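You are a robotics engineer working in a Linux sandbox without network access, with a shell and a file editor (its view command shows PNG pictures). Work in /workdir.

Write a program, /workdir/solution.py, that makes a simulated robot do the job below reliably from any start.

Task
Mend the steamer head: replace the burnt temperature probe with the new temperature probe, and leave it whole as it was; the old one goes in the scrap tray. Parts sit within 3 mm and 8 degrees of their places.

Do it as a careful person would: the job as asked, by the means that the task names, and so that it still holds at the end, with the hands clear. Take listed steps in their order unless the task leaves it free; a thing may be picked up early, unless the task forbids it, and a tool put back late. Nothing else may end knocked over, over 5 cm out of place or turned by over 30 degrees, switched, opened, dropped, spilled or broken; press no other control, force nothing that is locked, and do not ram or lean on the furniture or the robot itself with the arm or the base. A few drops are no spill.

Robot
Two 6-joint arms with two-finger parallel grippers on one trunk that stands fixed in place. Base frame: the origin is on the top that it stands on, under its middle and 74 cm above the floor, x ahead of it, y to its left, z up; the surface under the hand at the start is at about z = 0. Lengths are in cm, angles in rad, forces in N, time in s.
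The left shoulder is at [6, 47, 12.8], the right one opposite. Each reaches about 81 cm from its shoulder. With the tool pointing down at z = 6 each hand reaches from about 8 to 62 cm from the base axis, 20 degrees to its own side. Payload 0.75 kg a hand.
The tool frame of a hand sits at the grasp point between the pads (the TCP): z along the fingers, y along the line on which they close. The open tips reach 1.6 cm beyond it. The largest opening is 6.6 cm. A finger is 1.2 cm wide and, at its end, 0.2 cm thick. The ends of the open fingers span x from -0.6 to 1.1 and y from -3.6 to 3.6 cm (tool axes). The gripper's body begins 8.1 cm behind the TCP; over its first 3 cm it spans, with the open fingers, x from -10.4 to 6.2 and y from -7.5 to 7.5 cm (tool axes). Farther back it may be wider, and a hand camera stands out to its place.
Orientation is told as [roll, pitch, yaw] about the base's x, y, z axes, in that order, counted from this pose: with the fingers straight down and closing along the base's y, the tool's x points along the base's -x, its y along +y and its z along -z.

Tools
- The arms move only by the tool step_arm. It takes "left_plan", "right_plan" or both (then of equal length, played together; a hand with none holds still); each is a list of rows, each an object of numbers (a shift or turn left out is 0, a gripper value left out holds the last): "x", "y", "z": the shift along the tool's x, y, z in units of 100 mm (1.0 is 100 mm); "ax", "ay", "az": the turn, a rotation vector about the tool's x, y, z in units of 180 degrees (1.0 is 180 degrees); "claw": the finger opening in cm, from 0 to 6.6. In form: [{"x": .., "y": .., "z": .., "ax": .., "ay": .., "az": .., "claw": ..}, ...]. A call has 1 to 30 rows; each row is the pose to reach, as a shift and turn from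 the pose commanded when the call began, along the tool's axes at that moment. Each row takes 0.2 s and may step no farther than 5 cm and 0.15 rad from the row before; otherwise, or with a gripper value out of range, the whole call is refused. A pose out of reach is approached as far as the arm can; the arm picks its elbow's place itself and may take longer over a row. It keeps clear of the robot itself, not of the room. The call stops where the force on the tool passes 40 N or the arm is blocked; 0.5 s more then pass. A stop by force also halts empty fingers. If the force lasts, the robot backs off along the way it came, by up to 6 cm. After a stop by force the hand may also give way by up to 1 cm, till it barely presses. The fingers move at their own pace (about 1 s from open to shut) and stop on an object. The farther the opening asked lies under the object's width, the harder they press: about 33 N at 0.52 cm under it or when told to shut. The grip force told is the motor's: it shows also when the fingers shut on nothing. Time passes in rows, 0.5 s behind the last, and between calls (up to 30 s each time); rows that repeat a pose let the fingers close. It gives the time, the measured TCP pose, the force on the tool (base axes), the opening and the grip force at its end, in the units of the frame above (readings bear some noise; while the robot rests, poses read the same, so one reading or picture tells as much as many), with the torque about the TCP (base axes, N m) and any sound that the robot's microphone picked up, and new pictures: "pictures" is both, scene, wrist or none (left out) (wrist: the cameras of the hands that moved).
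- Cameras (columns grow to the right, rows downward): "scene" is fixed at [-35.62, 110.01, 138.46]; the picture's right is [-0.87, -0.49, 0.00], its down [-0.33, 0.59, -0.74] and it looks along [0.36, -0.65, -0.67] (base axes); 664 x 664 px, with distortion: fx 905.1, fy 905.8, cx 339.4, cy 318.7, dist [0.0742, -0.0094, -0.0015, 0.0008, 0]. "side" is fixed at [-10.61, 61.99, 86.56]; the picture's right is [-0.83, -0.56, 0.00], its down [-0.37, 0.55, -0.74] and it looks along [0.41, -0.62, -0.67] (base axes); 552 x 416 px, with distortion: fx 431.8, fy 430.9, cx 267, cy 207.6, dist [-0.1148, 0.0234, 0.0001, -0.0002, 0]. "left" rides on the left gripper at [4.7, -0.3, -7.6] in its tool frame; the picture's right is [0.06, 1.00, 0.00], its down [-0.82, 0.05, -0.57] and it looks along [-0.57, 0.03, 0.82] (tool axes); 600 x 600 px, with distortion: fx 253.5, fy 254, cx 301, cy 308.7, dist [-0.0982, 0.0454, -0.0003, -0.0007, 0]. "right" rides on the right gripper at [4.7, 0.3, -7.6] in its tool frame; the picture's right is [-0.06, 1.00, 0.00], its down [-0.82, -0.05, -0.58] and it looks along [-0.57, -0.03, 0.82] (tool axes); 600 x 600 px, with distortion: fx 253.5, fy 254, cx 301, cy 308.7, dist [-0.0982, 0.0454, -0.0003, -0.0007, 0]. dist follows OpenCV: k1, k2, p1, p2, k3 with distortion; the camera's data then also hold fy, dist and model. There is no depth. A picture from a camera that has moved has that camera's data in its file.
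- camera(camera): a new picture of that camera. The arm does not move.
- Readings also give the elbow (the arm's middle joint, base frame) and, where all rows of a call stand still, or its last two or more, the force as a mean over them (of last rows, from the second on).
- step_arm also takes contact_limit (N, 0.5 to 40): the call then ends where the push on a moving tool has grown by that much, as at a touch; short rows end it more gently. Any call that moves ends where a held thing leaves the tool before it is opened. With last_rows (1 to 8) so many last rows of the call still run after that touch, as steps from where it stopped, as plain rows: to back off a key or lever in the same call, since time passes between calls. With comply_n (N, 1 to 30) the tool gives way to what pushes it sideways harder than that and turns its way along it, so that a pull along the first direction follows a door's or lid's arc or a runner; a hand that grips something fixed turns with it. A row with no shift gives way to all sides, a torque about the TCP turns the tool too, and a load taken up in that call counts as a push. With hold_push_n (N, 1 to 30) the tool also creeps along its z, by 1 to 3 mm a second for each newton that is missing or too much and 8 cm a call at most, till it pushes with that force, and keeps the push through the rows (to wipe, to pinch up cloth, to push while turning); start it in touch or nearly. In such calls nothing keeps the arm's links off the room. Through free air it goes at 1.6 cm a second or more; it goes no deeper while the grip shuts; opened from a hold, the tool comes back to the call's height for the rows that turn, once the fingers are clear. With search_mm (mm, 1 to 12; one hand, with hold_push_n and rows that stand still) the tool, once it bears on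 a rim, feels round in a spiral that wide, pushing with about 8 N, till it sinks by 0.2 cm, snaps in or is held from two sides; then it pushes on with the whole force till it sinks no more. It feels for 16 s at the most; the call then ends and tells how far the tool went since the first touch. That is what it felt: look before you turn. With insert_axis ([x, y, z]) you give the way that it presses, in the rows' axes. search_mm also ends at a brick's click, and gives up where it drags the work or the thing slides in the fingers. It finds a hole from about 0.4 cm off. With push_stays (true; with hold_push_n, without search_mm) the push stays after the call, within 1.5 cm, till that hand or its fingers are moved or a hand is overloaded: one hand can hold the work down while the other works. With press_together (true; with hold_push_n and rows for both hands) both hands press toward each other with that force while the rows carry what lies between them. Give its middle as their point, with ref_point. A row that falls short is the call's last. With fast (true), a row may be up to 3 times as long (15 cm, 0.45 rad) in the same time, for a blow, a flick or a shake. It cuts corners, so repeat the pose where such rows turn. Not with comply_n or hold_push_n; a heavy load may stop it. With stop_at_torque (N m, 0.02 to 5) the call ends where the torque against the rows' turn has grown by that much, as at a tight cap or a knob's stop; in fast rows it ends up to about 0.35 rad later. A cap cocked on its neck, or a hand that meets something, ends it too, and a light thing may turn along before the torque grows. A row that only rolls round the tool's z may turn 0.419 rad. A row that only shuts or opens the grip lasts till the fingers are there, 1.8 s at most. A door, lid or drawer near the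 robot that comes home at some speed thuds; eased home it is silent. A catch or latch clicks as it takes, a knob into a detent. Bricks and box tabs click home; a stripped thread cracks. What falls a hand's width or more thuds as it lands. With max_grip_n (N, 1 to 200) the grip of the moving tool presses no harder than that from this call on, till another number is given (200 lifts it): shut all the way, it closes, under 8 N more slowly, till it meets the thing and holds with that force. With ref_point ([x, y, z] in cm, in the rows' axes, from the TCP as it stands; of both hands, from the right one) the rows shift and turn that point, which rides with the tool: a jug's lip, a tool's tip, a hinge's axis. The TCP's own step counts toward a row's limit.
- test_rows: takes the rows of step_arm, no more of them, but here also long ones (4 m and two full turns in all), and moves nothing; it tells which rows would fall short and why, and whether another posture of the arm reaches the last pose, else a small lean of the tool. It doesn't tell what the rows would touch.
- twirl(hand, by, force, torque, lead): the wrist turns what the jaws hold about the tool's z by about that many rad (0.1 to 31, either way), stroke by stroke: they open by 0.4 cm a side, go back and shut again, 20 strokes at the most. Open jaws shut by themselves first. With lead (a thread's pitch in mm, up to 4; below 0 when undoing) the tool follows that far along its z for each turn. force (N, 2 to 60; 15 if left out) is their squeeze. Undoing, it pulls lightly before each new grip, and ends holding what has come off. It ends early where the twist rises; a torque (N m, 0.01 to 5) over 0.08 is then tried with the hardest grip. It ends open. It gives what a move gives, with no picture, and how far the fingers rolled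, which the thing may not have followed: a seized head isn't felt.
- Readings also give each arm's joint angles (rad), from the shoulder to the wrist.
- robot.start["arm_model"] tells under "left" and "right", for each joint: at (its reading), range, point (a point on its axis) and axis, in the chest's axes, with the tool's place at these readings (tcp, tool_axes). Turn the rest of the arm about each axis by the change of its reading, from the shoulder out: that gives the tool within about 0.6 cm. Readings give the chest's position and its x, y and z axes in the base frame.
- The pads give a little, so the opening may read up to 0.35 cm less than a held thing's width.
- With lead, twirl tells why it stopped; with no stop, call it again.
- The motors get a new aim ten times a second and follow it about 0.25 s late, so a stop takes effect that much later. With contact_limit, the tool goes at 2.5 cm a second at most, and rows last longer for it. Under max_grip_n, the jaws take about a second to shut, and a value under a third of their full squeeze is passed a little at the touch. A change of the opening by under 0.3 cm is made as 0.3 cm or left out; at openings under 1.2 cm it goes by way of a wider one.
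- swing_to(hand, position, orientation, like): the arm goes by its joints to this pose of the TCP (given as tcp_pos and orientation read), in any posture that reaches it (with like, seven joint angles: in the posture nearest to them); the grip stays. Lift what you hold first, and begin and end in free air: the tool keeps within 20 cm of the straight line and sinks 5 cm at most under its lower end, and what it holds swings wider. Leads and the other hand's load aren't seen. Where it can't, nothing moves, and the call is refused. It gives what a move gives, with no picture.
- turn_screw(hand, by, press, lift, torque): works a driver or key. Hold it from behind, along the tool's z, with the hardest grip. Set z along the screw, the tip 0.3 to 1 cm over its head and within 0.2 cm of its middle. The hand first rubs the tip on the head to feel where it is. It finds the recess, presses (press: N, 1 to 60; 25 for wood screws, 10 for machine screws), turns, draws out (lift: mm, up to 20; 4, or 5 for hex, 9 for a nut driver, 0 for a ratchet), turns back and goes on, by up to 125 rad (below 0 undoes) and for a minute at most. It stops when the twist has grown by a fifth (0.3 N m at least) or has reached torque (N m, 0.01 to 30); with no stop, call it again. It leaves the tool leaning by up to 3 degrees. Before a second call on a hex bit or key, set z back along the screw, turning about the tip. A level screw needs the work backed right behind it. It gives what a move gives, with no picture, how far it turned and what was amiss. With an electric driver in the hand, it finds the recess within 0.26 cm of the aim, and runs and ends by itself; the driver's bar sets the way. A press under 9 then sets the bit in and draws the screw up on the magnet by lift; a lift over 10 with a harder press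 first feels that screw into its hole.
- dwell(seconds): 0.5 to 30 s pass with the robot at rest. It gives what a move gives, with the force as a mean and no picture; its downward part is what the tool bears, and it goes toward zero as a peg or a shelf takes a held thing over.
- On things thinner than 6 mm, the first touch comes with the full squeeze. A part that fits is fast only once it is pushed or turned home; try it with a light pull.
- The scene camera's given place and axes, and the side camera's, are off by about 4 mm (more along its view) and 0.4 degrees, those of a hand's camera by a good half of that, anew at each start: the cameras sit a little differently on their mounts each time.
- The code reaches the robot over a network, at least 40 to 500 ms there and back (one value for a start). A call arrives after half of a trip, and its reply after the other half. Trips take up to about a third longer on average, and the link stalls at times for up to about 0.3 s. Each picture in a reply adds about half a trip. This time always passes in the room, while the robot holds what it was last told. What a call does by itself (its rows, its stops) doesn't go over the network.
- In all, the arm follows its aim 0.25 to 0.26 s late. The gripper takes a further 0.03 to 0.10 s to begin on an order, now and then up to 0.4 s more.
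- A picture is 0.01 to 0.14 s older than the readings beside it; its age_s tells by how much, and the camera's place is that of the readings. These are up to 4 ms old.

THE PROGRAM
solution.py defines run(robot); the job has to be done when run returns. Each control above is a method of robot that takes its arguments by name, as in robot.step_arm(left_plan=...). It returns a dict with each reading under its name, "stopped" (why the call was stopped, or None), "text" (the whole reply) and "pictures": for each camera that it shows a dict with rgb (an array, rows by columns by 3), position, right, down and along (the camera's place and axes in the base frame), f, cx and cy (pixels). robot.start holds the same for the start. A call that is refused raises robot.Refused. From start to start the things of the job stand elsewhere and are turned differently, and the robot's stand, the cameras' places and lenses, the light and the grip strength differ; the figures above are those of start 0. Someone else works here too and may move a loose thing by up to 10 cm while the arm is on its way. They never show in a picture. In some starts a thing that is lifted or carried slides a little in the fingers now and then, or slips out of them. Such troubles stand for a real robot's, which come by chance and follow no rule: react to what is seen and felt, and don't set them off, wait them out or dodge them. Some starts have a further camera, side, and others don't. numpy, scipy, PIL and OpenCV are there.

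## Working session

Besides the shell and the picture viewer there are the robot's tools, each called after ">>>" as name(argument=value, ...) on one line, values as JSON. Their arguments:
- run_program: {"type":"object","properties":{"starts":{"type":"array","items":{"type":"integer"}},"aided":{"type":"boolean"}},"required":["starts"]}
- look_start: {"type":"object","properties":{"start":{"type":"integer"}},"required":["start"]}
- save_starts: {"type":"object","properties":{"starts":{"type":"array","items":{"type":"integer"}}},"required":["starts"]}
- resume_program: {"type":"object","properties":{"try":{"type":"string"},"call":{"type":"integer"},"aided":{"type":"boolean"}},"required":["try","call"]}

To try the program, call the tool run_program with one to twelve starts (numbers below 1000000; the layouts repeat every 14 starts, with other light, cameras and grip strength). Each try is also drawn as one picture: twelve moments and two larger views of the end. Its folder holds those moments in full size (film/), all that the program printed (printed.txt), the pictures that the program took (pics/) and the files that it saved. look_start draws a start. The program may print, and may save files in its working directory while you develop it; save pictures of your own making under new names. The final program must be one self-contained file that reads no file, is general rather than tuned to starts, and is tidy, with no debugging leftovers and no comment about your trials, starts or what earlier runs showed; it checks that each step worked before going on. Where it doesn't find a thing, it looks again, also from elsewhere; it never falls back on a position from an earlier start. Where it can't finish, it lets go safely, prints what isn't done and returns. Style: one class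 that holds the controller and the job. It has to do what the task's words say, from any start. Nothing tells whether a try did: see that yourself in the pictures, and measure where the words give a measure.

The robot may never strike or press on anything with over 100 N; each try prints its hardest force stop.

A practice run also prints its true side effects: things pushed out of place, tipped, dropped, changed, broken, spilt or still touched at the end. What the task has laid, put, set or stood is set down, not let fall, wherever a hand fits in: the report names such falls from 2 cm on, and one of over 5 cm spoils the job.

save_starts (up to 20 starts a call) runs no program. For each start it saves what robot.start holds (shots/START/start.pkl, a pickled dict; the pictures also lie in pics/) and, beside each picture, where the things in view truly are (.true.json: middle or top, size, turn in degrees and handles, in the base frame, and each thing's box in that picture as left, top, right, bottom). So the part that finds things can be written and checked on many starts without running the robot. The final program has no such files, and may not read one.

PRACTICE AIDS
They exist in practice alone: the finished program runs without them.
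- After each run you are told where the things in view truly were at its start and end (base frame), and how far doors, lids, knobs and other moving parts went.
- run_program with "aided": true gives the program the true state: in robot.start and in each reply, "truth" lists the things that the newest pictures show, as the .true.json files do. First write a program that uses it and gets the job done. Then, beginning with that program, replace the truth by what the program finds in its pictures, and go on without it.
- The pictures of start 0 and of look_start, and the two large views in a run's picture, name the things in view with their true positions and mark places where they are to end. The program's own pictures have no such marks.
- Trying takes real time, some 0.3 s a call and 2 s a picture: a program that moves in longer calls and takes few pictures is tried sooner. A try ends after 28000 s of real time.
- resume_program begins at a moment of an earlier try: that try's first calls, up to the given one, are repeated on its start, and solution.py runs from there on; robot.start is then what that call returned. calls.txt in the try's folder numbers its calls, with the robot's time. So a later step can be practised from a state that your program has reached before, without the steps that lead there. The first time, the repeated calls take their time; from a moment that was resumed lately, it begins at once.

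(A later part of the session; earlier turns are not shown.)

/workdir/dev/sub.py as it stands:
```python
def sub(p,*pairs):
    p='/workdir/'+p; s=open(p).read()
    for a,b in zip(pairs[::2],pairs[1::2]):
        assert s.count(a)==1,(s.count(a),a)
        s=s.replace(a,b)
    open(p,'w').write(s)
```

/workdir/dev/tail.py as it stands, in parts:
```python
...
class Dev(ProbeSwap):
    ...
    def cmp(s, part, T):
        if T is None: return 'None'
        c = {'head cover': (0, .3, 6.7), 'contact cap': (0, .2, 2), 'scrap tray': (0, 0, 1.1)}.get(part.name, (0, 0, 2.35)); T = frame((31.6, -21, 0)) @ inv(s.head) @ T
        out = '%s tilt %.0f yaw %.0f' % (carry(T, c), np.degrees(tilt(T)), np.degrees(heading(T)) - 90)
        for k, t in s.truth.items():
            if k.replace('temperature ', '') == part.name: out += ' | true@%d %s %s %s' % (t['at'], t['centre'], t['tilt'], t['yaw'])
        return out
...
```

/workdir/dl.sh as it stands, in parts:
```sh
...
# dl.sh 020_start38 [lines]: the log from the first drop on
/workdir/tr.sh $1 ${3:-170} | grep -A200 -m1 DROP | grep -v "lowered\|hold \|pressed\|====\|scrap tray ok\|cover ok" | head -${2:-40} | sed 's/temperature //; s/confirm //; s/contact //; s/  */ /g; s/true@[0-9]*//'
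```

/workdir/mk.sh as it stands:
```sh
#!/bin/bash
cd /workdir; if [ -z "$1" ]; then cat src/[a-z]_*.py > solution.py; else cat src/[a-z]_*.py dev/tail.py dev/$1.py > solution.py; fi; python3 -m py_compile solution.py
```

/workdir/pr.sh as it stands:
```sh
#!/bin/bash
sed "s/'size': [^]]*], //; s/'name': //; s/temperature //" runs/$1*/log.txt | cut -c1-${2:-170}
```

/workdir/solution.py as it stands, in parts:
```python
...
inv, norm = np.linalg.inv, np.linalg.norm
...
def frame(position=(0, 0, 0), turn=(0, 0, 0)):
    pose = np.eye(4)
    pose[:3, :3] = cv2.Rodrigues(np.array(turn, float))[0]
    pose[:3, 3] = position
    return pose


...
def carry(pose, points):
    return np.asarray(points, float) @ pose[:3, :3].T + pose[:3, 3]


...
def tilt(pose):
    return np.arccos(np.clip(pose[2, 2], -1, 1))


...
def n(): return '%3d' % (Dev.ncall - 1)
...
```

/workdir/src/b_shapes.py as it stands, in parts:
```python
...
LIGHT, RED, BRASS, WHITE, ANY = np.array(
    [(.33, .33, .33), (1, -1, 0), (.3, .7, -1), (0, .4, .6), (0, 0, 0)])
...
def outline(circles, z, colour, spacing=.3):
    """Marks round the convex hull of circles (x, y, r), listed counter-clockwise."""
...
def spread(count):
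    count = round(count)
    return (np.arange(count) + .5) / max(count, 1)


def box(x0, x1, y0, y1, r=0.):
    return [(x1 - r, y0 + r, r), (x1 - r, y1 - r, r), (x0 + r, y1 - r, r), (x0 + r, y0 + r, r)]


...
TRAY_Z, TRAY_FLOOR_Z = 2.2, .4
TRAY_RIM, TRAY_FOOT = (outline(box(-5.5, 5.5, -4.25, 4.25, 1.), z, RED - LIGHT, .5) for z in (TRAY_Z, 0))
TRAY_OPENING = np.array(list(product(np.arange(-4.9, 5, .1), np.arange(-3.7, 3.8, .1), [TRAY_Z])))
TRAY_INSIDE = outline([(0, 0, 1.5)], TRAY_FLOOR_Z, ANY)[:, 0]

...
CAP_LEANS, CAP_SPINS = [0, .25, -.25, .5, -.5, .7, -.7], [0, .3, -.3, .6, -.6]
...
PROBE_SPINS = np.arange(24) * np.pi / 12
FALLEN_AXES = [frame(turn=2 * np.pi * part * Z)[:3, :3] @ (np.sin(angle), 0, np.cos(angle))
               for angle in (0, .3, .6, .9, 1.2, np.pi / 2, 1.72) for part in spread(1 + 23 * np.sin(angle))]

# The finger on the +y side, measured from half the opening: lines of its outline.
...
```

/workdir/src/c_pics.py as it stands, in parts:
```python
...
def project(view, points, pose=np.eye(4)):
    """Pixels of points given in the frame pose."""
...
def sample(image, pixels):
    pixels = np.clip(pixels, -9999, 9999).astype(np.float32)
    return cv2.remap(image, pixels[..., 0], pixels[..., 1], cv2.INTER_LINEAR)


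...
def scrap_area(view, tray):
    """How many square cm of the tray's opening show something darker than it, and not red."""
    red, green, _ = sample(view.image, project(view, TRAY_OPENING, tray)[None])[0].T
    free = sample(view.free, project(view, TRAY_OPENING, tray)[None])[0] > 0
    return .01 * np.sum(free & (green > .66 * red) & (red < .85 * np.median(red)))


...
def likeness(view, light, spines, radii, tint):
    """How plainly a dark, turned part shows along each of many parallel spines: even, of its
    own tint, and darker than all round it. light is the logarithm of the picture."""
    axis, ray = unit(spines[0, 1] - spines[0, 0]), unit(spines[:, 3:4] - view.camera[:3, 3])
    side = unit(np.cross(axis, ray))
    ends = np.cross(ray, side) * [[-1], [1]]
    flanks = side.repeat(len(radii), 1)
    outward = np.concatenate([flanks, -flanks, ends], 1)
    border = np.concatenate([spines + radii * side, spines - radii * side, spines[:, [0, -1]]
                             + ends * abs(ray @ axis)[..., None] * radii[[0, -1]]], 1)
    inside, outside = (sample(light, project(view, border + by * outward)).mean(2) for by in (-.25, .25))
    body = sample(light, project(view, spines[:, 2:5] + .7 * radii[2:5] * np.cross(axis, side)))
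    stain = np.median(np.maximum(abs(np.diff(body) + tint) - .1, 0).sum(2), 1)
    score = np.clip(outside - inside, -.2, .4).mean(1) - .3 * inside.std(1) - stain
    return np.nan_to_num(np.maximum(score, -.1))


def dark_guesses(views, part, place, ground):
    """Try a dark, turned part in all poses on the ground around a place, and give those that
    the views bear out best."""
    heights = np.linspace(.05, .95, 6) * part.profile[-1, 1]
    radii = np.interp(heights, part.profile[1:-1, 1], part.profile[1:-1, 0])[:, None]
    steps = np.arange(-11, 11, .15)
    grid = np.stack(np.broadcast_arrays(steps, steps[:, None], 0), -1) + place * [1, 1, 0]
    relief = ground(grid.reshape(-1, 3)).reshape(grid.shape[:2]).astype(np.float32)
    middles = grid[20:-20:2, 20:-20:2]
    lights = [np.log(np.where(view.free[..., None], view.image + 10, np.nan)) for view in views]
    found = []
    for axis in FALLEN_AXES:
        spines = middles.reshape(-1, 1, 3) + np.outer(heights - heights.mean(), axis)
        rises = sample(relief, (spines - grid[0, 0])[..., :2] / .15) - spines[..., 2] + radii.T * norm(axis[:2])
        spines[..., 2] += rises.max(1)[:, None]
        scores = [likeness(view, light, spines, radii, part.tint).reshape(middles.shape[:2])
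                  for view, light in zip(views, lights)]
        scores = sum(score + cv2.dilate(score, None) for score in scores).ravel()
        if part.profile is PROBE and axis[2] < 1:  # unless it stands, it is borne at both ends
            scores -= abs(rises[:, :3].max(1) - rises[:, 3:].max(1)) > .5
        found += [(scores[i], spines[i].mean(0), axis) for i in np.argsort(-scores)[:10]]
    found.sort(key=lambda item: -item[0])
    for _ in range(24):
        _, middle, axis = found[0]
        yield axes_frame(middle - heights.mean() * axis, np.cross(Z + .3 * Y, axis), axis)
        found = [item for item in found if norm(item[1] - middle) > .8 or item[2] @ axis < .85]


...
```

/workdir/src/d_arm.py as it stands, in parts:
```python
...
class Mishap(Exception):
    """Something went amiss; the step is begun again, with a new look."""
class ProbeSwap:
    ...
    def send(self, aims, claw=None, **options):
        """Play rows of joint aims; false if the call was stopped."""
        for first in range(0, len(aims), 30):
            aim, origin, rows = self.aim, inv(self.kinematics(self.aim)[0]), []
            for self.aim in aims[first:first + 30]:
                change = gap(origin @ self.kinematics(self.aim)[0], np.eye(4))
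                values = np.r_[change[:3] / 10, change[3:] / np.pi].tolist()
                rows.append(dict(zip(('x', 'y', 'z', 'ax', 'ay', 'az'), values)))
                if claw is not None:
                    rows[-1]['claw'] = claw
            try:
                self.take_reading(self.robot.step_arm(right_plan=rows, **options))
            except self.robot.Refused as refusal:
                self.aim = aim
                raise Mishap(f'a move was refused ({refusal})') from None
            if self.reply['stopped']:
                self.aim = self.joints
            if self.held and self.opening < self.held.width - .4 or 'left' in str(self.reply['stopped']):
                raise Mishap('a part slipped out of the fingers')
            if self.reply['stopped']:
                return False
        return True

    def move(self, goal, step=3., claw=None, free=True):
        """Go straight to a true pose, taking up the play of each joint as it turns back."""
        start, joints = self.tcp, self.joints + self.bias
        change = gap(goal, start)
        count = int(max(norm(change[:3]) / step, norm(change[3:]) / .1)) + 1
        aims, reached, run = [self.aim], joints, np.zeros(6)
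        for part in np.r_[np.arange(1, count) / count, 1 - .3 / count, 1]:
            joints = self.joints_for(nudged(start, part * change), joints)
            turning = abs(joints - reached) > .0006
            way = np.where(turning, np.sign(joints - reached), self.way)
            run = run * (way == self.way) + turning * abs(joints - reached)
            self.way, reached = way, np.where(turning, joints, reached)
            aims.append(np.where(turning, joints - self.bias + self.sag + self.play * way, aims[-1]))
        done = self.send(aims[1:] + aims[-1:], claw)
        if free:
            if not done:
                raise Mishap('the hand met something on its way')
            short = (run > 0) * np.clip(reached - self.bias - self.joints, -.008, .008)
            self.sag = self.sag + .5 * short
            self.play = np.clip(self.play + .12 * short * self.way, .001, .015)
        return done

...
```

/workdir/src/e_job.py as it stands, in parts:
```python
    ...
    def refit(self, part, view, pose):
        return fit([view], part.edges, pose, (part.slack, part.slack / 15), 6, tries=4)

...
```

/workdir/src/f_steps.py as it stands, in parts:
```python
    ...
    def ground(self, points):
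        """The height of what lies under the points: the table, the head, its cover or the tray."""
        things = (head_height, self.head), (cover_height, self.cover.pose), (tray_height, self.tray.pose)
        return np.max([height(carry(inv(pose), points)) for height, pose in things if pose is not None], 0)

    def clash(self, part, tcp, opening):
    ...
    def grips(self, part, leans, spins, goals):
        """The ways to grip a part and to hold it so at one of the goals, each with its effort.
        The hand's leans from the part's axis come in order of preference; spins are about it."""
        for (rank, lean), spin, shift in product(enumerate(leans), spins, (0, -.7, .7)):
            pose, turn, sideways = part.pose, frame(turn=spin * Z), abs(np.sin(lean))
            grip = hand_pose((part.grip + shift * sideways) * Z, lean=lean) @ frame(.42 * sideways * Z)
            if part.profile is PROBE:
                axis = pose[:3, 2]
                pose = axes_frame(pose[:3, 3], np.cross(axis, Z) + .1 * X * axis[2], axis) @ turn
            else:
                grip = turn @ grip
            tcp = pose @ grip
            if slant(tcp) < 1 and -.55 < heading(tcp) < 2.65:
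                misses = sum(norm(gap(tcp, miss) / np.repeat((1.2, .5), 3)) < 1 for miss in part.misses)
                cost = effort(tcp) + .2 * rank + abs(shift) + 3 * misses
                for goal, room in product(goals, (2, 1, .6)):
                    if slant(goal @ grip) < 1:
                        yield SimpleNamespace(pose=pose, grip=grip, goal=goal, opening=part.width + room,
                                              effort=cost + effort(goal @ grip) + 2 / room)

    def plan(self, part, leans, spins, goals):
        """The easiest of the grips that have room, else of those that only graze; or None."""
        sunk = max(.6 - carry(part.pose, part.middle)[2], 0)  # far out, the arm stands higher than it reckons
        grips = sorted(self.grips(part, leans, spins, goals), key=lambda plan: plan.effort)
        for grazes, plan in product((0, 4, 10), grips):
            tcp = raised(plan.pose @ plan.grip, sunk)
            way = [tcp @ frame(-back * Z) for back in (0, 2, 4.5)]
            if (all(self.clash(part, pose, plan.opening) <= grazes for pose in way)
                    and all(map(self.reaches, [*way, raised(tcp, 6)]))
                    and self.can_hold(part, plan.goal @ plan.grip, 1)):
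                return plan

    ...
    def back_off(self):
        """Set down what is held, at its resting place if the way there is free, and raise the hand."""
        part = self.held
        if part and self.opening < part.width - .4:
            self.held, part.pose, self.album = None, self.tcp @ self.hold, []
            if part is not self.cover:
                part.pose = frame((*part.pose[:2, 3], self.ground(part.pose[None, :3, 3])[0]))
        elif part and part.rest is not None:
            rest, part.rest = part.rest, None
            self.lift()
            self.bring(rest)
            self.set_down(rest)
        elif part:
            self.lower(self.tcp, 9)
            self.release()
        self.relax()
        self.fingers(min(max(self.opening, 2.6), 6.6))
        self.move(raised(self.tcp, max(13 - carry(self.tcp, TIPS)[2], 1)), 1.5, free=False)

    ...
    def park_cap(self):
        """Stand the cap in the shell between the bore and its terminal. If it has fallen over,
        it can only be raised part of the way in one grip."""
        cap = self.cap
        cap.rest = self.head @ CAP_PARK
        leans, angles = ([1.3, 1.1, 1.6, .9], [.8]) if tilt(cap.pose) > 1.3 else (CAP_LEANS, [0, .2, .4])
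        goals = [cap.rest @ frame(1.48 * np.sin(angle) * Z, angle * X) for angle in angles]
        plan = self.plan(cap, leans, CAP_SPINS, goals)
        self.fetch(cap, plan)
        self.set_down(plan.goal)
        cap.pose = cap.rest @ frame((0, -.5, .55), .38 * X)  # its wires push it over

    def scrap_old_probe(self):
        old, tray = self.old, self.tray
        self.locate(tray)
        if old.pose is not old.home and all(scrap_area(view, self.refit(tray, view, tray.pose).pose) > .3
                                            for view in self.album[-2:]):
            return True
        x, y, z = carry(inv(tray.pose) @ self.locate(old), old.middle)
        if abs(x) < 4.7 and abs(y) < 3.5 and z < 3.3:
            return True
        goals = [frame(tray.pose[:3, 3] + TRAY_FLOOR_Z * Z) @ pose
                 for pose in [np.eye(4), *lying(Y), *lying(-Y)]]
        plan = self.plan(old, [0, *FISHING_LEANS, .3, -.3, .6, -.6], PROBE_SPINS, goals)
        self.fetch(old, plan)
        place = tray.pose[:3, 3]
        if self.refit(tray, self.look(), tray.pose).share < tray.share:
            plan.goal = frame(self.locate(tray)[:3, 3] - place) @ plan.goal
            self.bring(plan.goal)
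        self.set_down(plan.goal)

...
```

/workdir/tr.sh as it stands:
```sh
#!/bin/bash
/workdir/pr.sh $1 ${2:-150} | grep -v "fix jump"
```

```bash
cd /workdir && for r in 022_start4 022_start6 022_start2 022_start8; do echo == $r; ./tr.sh $r 230 | grep -A200 -m1 DROP | grep -v "lowered\|pressed\|====" | sed 's/temperature //; s/confirm //; s/contact //; s/  */ /g; s/stopped in.*limit//; s/stopped in.*left the tool.*the at/LEFT/; s/true@[0-9]*//' | cut -c1-120 | head -$([ $r = 022_start4 ] && echo 42 || echo 18); done
```

```text
== 022_start4
 78 DROP cap [ 31.51 -17. 8.89] tilt 1 
 80 MISHAP a part slipped out of the fingers 
 87 cap NO [0.16, 0.18] [ 31.34 -16.96 3.3 ] tilt 0 yaw -88 |  [31.9, -17.6, 2.8] 98 99.0
 91 cap NO [0.16, 0.23] [ 31.6 -16.4 3.3] tilt 0 yaw -90 |  [31.9, -17.6, 2.8] 98 99.0
 99 cap ok [0.73, 0.65] [ 31.87 -17.57 2.67] tilt 98 yaw -262 |  [31.9, -17.6, 2.8] 98 99.0
106 taken cap 2.05 slant 0.40 yaw 1.56 [ 31.87 -17.53 2.71] tilt 97 yaw -261 |  [31.9, -17.3, 2.8] 98 51.0
123 cap NO [0.18, 0.22] [ 31.6 -17.66 3.78] tilt 22 yaw -90 |  [31.7, -17.5, 2.8] 98 50.0
127 cap NO [0.17, 0.18] [ 31.6 -16.4 3.3] tilt 0 yaw -90 |  [31.7, -17.5, 2.8] 98 50.0
135 cap ok [0.6, 0.58] [ 31.72 -17.56 2.7 ] tilt 96 yaw 37 |  [31.7, -17.5, 2.8] 98 50.0
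141 taken cap 2.01 slant 0.40 yaw 1.30 [ 31.76 -17.53 2.71] tilt 97 yaw 39 |  [31.9, -17.4, 2.9] 98 67.0
159 cap NO [0.17, 0.2] [ 31.6 -17.66 3.78] tilt 22 yaw -90 |  [31.0, -17.5, 2.8] 98 121.0
163 cap NO [0.14, 0.19] [ 31.6 -16.4 3.3] tilt 0 yaw -90 |  [31.0, -17.5, 2.8] 98 121.0
171 cap ok [0.58, 0.55] [ 30.99 -17.45 2.79] tilt 100 yaw -250 |  [31.0, -17.5, 2.8] 98 121.0
178 taken cap 2.31 slant 0.46 yaw 1.35 [ 30.99 -17.4 2.66] tilt 100 yaw -248 |  [30.8, -17.5, 2.8] 97 157.0
198 cap NO [0.21, 0.23] [ 31.6 -17.66 3.78] tilt 22 yaw -90 |  [31.2, -18.1, 3.7] 60 -123.0
202 cap NO [0.21, 0.19] [ 31.6 -16.4 3.3] tilt 0 yaw -90 |  [31.2, -18.1, 3.7] 60 -123.0
210 cap ok [0.54, 0.57] [ 31.18 -18.08 3.58] tilt 60 yaw -82 |  [31.2, -18.1, 3.7] 60 -123.0
221 taken cap 2.11 slant 0.79 yaw 1.52 [ 31.18 -18.08 3.58] tilt 60 yaw -82 |  [31.2, -18.1, 3.8] 61 -121.0
223 !! t 499.9 None LEFT [ 31.36 -18.39 8.87]
223 MISHAP a part slipped out of the fingers 
230 cap NO [0.12, 0.21] [ 31.09 -16.24 3.3 ] tilt 0 yaw -88 |  [29.6, -19.1, 2.8] 98 144.0
234 cap NO [0.25, 0.2] [ 31.6 -16.4 3.3] tilt 0 yaw -90 |  [29.6, -19.1, 2.8] 98 144.0
256 cap ok [0.53, 0.62] [ 29.56 -19.11 2.65] tilt 96 yaw 70 |  [29.6, -19.1, 2.8] 98 144.0
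265 taken cap 2.18 slant 0.53 yaw 1.19 [ 29.56 -19.11 2.65] tilt 96 yaw 70 |  [30.1, -18.7, 2.9] 95 57.0
266 MISHAP a part slipped out of the fingers 
273 cap NO [0.17, 0.13] [ 30.03 -17.13 3.3 ] tilt 0 yaw -88 |  [30.0, -18.7, 2.8] 98 72.0
277 cap NO [0.15, 0.18] [ 31.6 -16.4 3.3] tilt 0 yaw -90 |  [30.0, -18.7, 2.8] 98 72.0
285 cap ok [0.64, 0.6] [ 30.02 -18.72 2.7 ] tilt 96 yaw 77 |  [30.0, -18.7, 2.8] 98 72.0
296 MISHAP the cap was not gripped 2.54
303 cap ok [0.52, 0.52] [ 30.01 -18.62 2.7 ] tilt 96 yaw 66 |  [30.1, -18.6, 2.8] 98 130.0
315 !! t 745.3 None  at 51 N (the reading at [ 30.9 -19.28 3.39]
315 MISHAP the cap was not gripped 2.38
322 cap ok [0.46, 0.5] [ 30.1 -18.59 2.77] tilt 94 yaw -221 |  [30.2, -18.5, 2.8] 98 143.0
330 !! t 773.9 None  at 47 N (the reading at [ 30.3 -18.34 3.77]
330 MISHAP the hand met something on its way 
337 cap ok [0.49, 0.51] [ 30.1 -18.55 2.71] tilt 95 yaw -224 |  [30.2, -18.5, 2.8] 98 143.0
348 MISHAP the cap was not gripped 2.67
355 cap ok [0.55, 0.57] [ 30.24 -18.39 2.54] tilt 99 yaw -243 |  [30.3, -18.5, 2.8] 98 136.0
367 !! t 841.8 None  at 48 N (the reading at [ 32.37 -18.24 4.22]
367 MISHAP the hand met something on its way 
374 cap ok [0.52, 0.44] [ 30.91 -18.21 2.93] tilt 100 yaw -257 |  [30.9, -18.2, 2.8] 98 126.0
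376 !! t 862.1 None  at 43 N (the reading at [ 29.87 -18.37 6.15]
== 022_start6
 81 DROP cap [ 31.59 -17.15 8.81] tilt 0 
 83 MISHAP a part slipped out of the fingers 
 90 cap NO [0.16, 0.21] [ 31.6 -17.16 3.3 ] tilt 0 yaw -90 |  [32.1, -17.6, 2.8] 98 114.0
 94 cap NO [0.23, 0.24] [ 31.6 -16.4 3.3] tilt 0 yaw -90 |  [32.1, -17.6, 2.8] 98 114.0
116 cap ok [0.66, 0.52] [ 32.13 -17.6 2.71] tilt 98 yaw -246 |  [32.1, -17.6, 2.8] 98 114.0
122 taken cap 2.02 slant 0.42 yaw 1.54 [ 32.15 -17.5 2.66] tilt 98 yaw -245 |  [32.2, -17.5, 2.9] 97 87.0
141 cap NO [0.19, 0.26] [ 31.6 -17.66 3.78] tilt 22 yaw -90 |  [31.8, -17.6, 2.8] 98 60.0
145 cap NO [0.19, 0.22] [ 31.6 -16.4 3.3] tilt 0 yaw -90 |  [31.8, -17.6, 2.8] 98 60.0
167 cap ok [0.52, 0.59] [ 31.83 -17.59 2.74] tilt 98 yaw 65 |  [31.8, -17.6, 2.8] 98 60.0
173 taken cap 2.02 slant 0.42 yaw 1.50 [ 31.83 -17.59 2.74] tilt 98 yaw 65 |  [31.8, -17.4, 2.8] 98 42.0
191 cap NO [0.25, 0.19] [ 31.6 -17.66 3.78] tilt 22 yaw -90 |  [32.1, -17.6, 2.8] 98 83.0
195 cap NO [0.19, 0.23] [ 31.6 -16.4 3.3] tilt 0 yaw -90 |  [32.1, -17.6, 2.8] 98 83.0
203 cap ok [0.54, 0.59] [ 32.14 -17.61 2.66] tilt 97 yaw 87 |  [32.1, -17.6, 2.8] 98 83.0
209 taken cap 2.07 slant 0.39 yaw 1.46 [ 32.15 -17.57 2.7 ] tilt 97 yaw 87 |  [32.2, -17.3, 2.8] 98 29.0
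227 cap NO [0.24, 0.27] [ 31.6 -17.66 3.78] tilt 22 yaw -90 |  [32.9, -17.9, 2.8] 97 46.0
231 cap NO [0.21, 0.2] [ 31.6 -16.4 3.3] tilt 0 yaw -90 |  [32.9, -17.9, 2.8] 97 46.0
253 cap ok [0.5, 0.51] [ 32.89 -17.86 2.54] tilt 93 yaw 30 |  [32.9, -17.9, 2.8] 97 46.0
257 !! t 638.8 None  at 40 N (the reading at [ 33.29 -19.18 3.31]
== 022_start2
 77 DROP cap [ 31.57 -17.16 8.93] tilt 0 
 79 MISHAP a part slipped out of the fingers 
 86 cap NO [0.15, 0.19] [ 31.43 -17.13 3.3 ] tilt 0 yaw -90 |  [31.8, -17.7, 3.4] 75 -105.0
 90 cap NO [0.2, 0.2] [ 31.6 -16.4 3.3] tilt 0 yaw -90 |  [31.8, -17.7, 3.4] 75 -105.0
 98 cap ok [0.58, 0.66] [ 31.85 -17.68 3.31] tilt 75 yaw -106 |  [31.8, -17.7, 3.4] 75 -105.0
105 taken cap 1.84 slant 0.08 yaw 1.56 [ 31.88 -17.68 3.29] tilt 75 yaw -108 |  [31.9, -17.2, 2.8] 98 44.0
122 cap NO [0.22, 0.19] [ 31.6 -17.66 3.78] tilt 22 yaw -90 |  [31.9, -17.7, 3.4] 76 -62.0
126 cap NO [0.17, 0.24] [ 31.6 -16.4 3.3] tilt 0 yaw -90 |  [31.9, -17.7, 3.4] 76 -62.0
134 cap ok [0.57, 0.63] [ 31.9 -17.71 3.31] tilt 75 yaw -64 |  [31.9, -17.7, 3.4] 76 -62.0
141 taken cap 2.0 slant 0.11 yaw 1.64 [ 31.9 -17.72 3.32] tilt 75 yaw -64 |  [31.9, -17.6, 3.4] 76 -60.0
160 cap NO [0.19, 0.18] [ 31.6 -17.66 3.78] tilt 22 yaw -90 |  [31.9, -17.7, 3.4] 76 -71.0
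164 cap NO [0.2, 0.22] [ 31.6 -16.4 3.3] tilt 0 yaw -90 |  [31.9, -17.7, 3.4] 76 -71.0
180 cap ok [0.53, 0.58] [ 31.87 -17.7 3.33] tilt 75 yaw -74 |  [31.9, -17.7, 3.4] 76 -71.0
186 taken cap 2.09 slant 0.05 yaw 1.69 [ 31.87 -17.69 3.32] tilt 75 yaw -73 |  [32.0, -17.5, 3.4] 77 -130.0
205 cap NO [0.19, 0.26] [ 31.6 -17.66 3.78] tilt 22 yaw -90 |  [31.4, -18.1, 3.7] 60 -125.0
209 cap NO [0.23, 0.28] [ 31.6 -16.4 3.3] tilt 0 yaw -90 |  [31.4, -18.1, 3.7] 60 -125.0
225 cap ok [0.63, 0.57] [ 31.44 -18.17 3.68] tilt 60 yaw -125 |  [31.4, -18.1, 3.7] 60 -125.0
232 taken cap 2.09 slant 0.80 yaw 1.47 [ 31.44 -18.17 3.68] tilt 60 yaw -125 |  [31.6, -18.1, 3.7] 59 -125.0
== 022_start8
 76 DROP cap [ 31.66 -17.35 9.05] tilt 0 
 78 MISHAP a part slipped out of the fingers 
 85 cap NO [0.19, 0.18] [ 31.79 -17.36 3.3 ] tilt 0 yaw -89 |  [32.7, -17.6, 2.8] 98 112.0
 89 cap NO [0.23, 0.19] [ 31.6 -16.4 3.3] tilt 0 yaw -90 |  [32.7, -17.6, 2.8] 98 112.0
 97 cap ok [0.74, 0.59] [ 32.65 -17.6 2.69] tilt 97 yaw -248 |  [32.7, -17.6, 2.8] 98 112.0
103 taken cap 2.04 slant 0.40 yaw 1.67 [ 32.65 -17.51 2.67] tilt 97 yaw -248 |  [32.4, -17.2, 2.9] 98 82.0
123 cap NO [0.13, 0.19] [ 31.6 -17.66 3.78] tilt 22 yaw -90 |  [32.1, -17.3, 2.8] 98 64.0
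127 cap NO [0.21, 0.24] [ 31.6 -16.4 3.3] tilt 0 yaw -90 |  [32.1, -17.3, 2.8] 98 64.0
149 cap ok [0.48, 0.44] [ 32.1 -17.5 2.89] tilt 93 yaw 32 |  [32.1, -17.3, 2.8] 98 64.0
154 taken cap 1.99 slant 0.33 yaw 1.48 [ 32.1 -17.5 2.89] tilt 93 yaw 32 |  [32.2, -17.4, 2.8] 98 56.0
172 cap NO [0.17, 0.24] [ 31.6 -17.66 3.78] tilt 22 yaw -90 |  [31.8, -18.1, 3.8] 60 -93.0
176 cap NO [0.21, 0.25] [ 31.6 -16.4 3.3] tilt 0 yaw -90 |  [31.8, -18.1, 3.8] 60 -93.0
184 cap ok [0.63, 0.6] [ 31.82 -18.15 3.71] tilt 60 yaw -94 |  [31.8, -18.1, 3.8] 60 -93.0
194 taken cap 2.02 slant 0.79 yaw 1.55 [ 31.81 -18.17 3.73] tilt 60 yaw -93 |  [32.0, -18.1, 3.8] 61 -92.0
211 cap NO [0.23, 0.22] [ 31.6 -17.66 3.78] tilt 22 yaw -90 |  [32.6, -18.6, 3.9] 45 -99.0
215 cap NO [0.17, 0.17] [ 31.6 -16.4 3.3] tilt 0 yaw -90 |  [32.6, -18.6, 3.9] 45 -99.0
237 cap ok [0.5, 0.52] [ 32.6 -18.7 3.86] tilt 41 yaw -99 |  [32.6, -18.6, 3.9] 45 -99.0
244 taken cap 2.02 slant 0.49 yaw 1.51 [ 32.6 -18.7 3.86] tilt 41 yaw -99 |  [32.5, -18.5, 3.9] 43 -100.0
```

```bash
cd /workdir && ./mk.sh && awk 'length>104{print FILENAME":"FNR": "length}' src/*.py; python3 - <<'EOF'
import ast,re,collections
src=open('/workdir/solution.py').read(); t=ast.parse(src)
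names=collections.Counter(re.findall(r'[A-Za-z_]\w*',src))
defs=[n.name for n in ast.walk(t) if isinstance(n,(ast.FunctionDef,ast.ClassDef))]+[n.id for n in ast.walk(t) if isinstance(n,ast.Name) and isinstance(n.ctx,ast.Store)]+[n.attr for n in ast.walk(t) if isinstance(n,ast.Attribute) and isinstance(n.ctx,ast.Store)]
print('unused',sorted({d for d in defs if names[d]<2}))
EOF
grep -n "^$" -B1 -A1 solution.py | grep -n "# ------" | head; grep -n -B2 "^# ------" solution.py | head -40
```

```text
src/b_shapes.py:90: 105
src/b_shapes.py:111: 109
src/c_pics.py:213: 105
src/c_pics.py:233: 112
src/d_arm.py:92: 105
src/f_steps.py:5: 105
src/f_steps.py:6: 107
src/f_steps.py:39: 105
src/f_steps.py:44: 110
src/f_steps.py:221: 105
src/f_steps.py:231: 105
unused ['__init__']
16:22-# ---------------------------------------------------------------- poses
72:89-# ---------------------------------------------------------------- shapes
233:349-# ---------------------------------------------------------------- pictures
346:616-# ---------------------------------------------------------------- the robot and its job
20-
21-
22:# ---------------------------------------------------------------- poses
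--
87-
88-
89:# ---------------------------------------------------------------- shapes
--
347-
348-
349:# ---------------------------------------------------------------- pictures
--
614-    tried: tuple = ()           # the poses at which it has been looked for
615-    misses: tuple = ()          # the poses of the hand at which it could not be gripped
616:# ---------------------------------------------------------------- the robot and its job
```

```bash
cd /workdir/dev && python3 - <<'EOF'
from sub import sub
sub('src/b_shapes.py',
"""TRAY_RIM, TRAY_FOOT = (outline(box(-5.5, 5.5, -4.25, 4.25, 1.), z, RED - LIGHT, .5) for z in (TRAY_Z, 0))
""",
"""TRAY_RIM, TRAY_FOOT = (outline(box(-5.5, 5.5, -4.25, 4.25, 1.), z, RED - LIGHT, .5)
                       for z in (TRAY_Z, 0))
""",
"""FALLEN_AXES = [frame(turn=2 * np.pi * part * Z)[:3, :3] @ (np.sin(angle), 0, np.cos(angle))
               for angle in (0, .3, .6, .9, 1.2, np.pi / 2, 1.72) for part in spread(1 + 23 * np.sin(angle))]
""",
"""
# The directions in which the axis of a fallen part is tried.
FALLEN_AXES = [frame(turn=2 * np.pi * part * Z)[:3, :3] @ (np.sin(angle), 0, np.cos(angle))
               for angle in (0, .3, .6, .9, 1.2, np.pi / 2, 1.72)
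               for part in spread(1 + 23 * np.sin(angle))]
""")
sub('src/c_pics.py',
"""    inside, outside = (sample(light, project(view, border + by * outward)).mean(2) for by in (-.25, .25))
""",
"""    inside, outside = (sample(light, project(view, border + by * outward)).mean(2)
                       for by in (-.25, .25))
""",
"""        rises = sample(relief, (spines - grid[0, 0])[..., :2] / .15) - spines[..., 2] + radii.T * norm(axis[:2])
""",
"""        undersides = spines[..., 2] - radii.T * norm(axis[:2])
        rises = sample(relief, (spines - grid[0, 0])[..., :2] / .15) - undersides
""",
"""could not be gripped
""", """could not be gripped


""")
sub('src/d_arm.py',
"""            if self.held and self.opening < self.held.width - .4 or 'left' in str(self.reply['stopped']):
                raise Mishap('a part slipped out of the fingers')
""",
"""            if self.empty_handed() or 'left the tool' in str(self.reply['stopped']):
                raise Mishap('a part slipped out of the fingers')
""",
"""    def move(self, goal, step=3.""",
"""    def empty_handed(self):
        \"\"\"Whether the fingers have shut further than the held part would let them.\"\"\"
        return self.held is not None and self.opening < self.held.width - .4

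    def move(self, goal, step=3.""")
sub('src/f_steps.py',
"""        things = (head_height, self.head), (cover_height, self.cover.pose), (tray_height, self.tray.pose)
        return np.max([height(carry(inv(pose), points)) for height, pose in things if pose is not None], 0)
""",
"""        things = {head_height: self.head, cover_height: self.cover.pose, tray_height: self.tray.pose}
        return np.max([height(carry(inv(pose), points))
                       for height, pose in things.items() if pose is not None], 0)
""",
"""                        yield SimpleNamespace(pose=pose, grip=grip, goal=goal, opening=part.width + room,
                                              effort=cost + effort(goal @ grip) + 2 / room)
""",
"""                        yield SimpleNamespace(effort=cost + effort(goal @ grip) + 2 / room, pose=pose,
                                              grip=grip, goal=goal, opening=part.width + room)
""",
"""        sunk = max(.6 - carry(part.pose, part.middle)[2], 0)  # far out, the arm stands higher than it reckons
""",
"""        # Far out the arm stands higher than it reckons, so a part may seem sunk into the table.
        sunk = max(.6 - carry(part.pose, part.middle)[2], 0)
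""",
"""        if part and self.opening < part.width - .4:
""", """        if self.empty_handed():
""",
"""        leans, angles = ([1.3, 1.1, 1.6, .9], [.8]) if tilt(cap.pose) > 1.3 else (CAP_LEANS, [0, .2, .4])
""",
"""        fallen = tilt(cap.pose) > 1.3
        leans, angles = ([1.3, 1.1, 1.6, .9], [.8]) if fallen else (CAP_LEANS, [0, .2, .4])
""",
"""        if old.pose is not old.home and all(scrap_area(view, self.refit(tray, view, tray.pose).pose) > .3
                                            for view in self.album[-2:]):
            return True
""",
"""        areas = (scrap_area(view, self.refit(tray, view, tray.pose).pose) for view in self.album[-2:])
        if old.pose is not old.home and min(areas) > .3:
            return True
""")
EOF
cd .. && tail -c 60 src/d_arm.py | od -c | tail -3; head -2 src/e_job.py; tail -c 40 src/e_job.py | od -c | tail -3; head -c 30 src/f_steps.py | od -c | head -2; ./mk.sh y2 && awk 'length>104{print FILENAME":"FNR": "length}' src/*.py; grep -n -B2 "# ---- " solution.py | head -30; cp -r src /tmp/src_ctx5
```

```text
0000040   v   (   f   o   u   n   d   .   p   o   s   e   )       @    
0000060   s   e   l   f   .   m   o   u   n   t  \n  \n
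0000074
    # ---- finding things

0000020   .   n   a   m   e   }       w   a   s       n   o   t       f
0000040   o   u   n   d   '   )  \n  \n
0000050
0000000                   #       -   -   -   -       h   a   n   d   l
0000020   i   n   g  \n  \n                   d   e   f       g
660-        self.held = self.hold = None            # the part in the hand, and its pose there
661-
662:    # ---- the arm
--
811-        return self.send([self.aim] * 3, opening, max_grip_n=force)
812-
813:    # ---- the camera
--
850-        self.mount = inv(found.pose) @ self.mount
851-
852:    # ---- finding things
--
995-        raise Mishap(f'the {part.name} was not found')
996-
997:    # ---- handling
--
1192-        return norm(carry(pose, part.middle) - part.middle) < shift and angle < .13
1193-
1194:    # ---- the steps: each looks, and gives True if it sees its work done; else it acts
```

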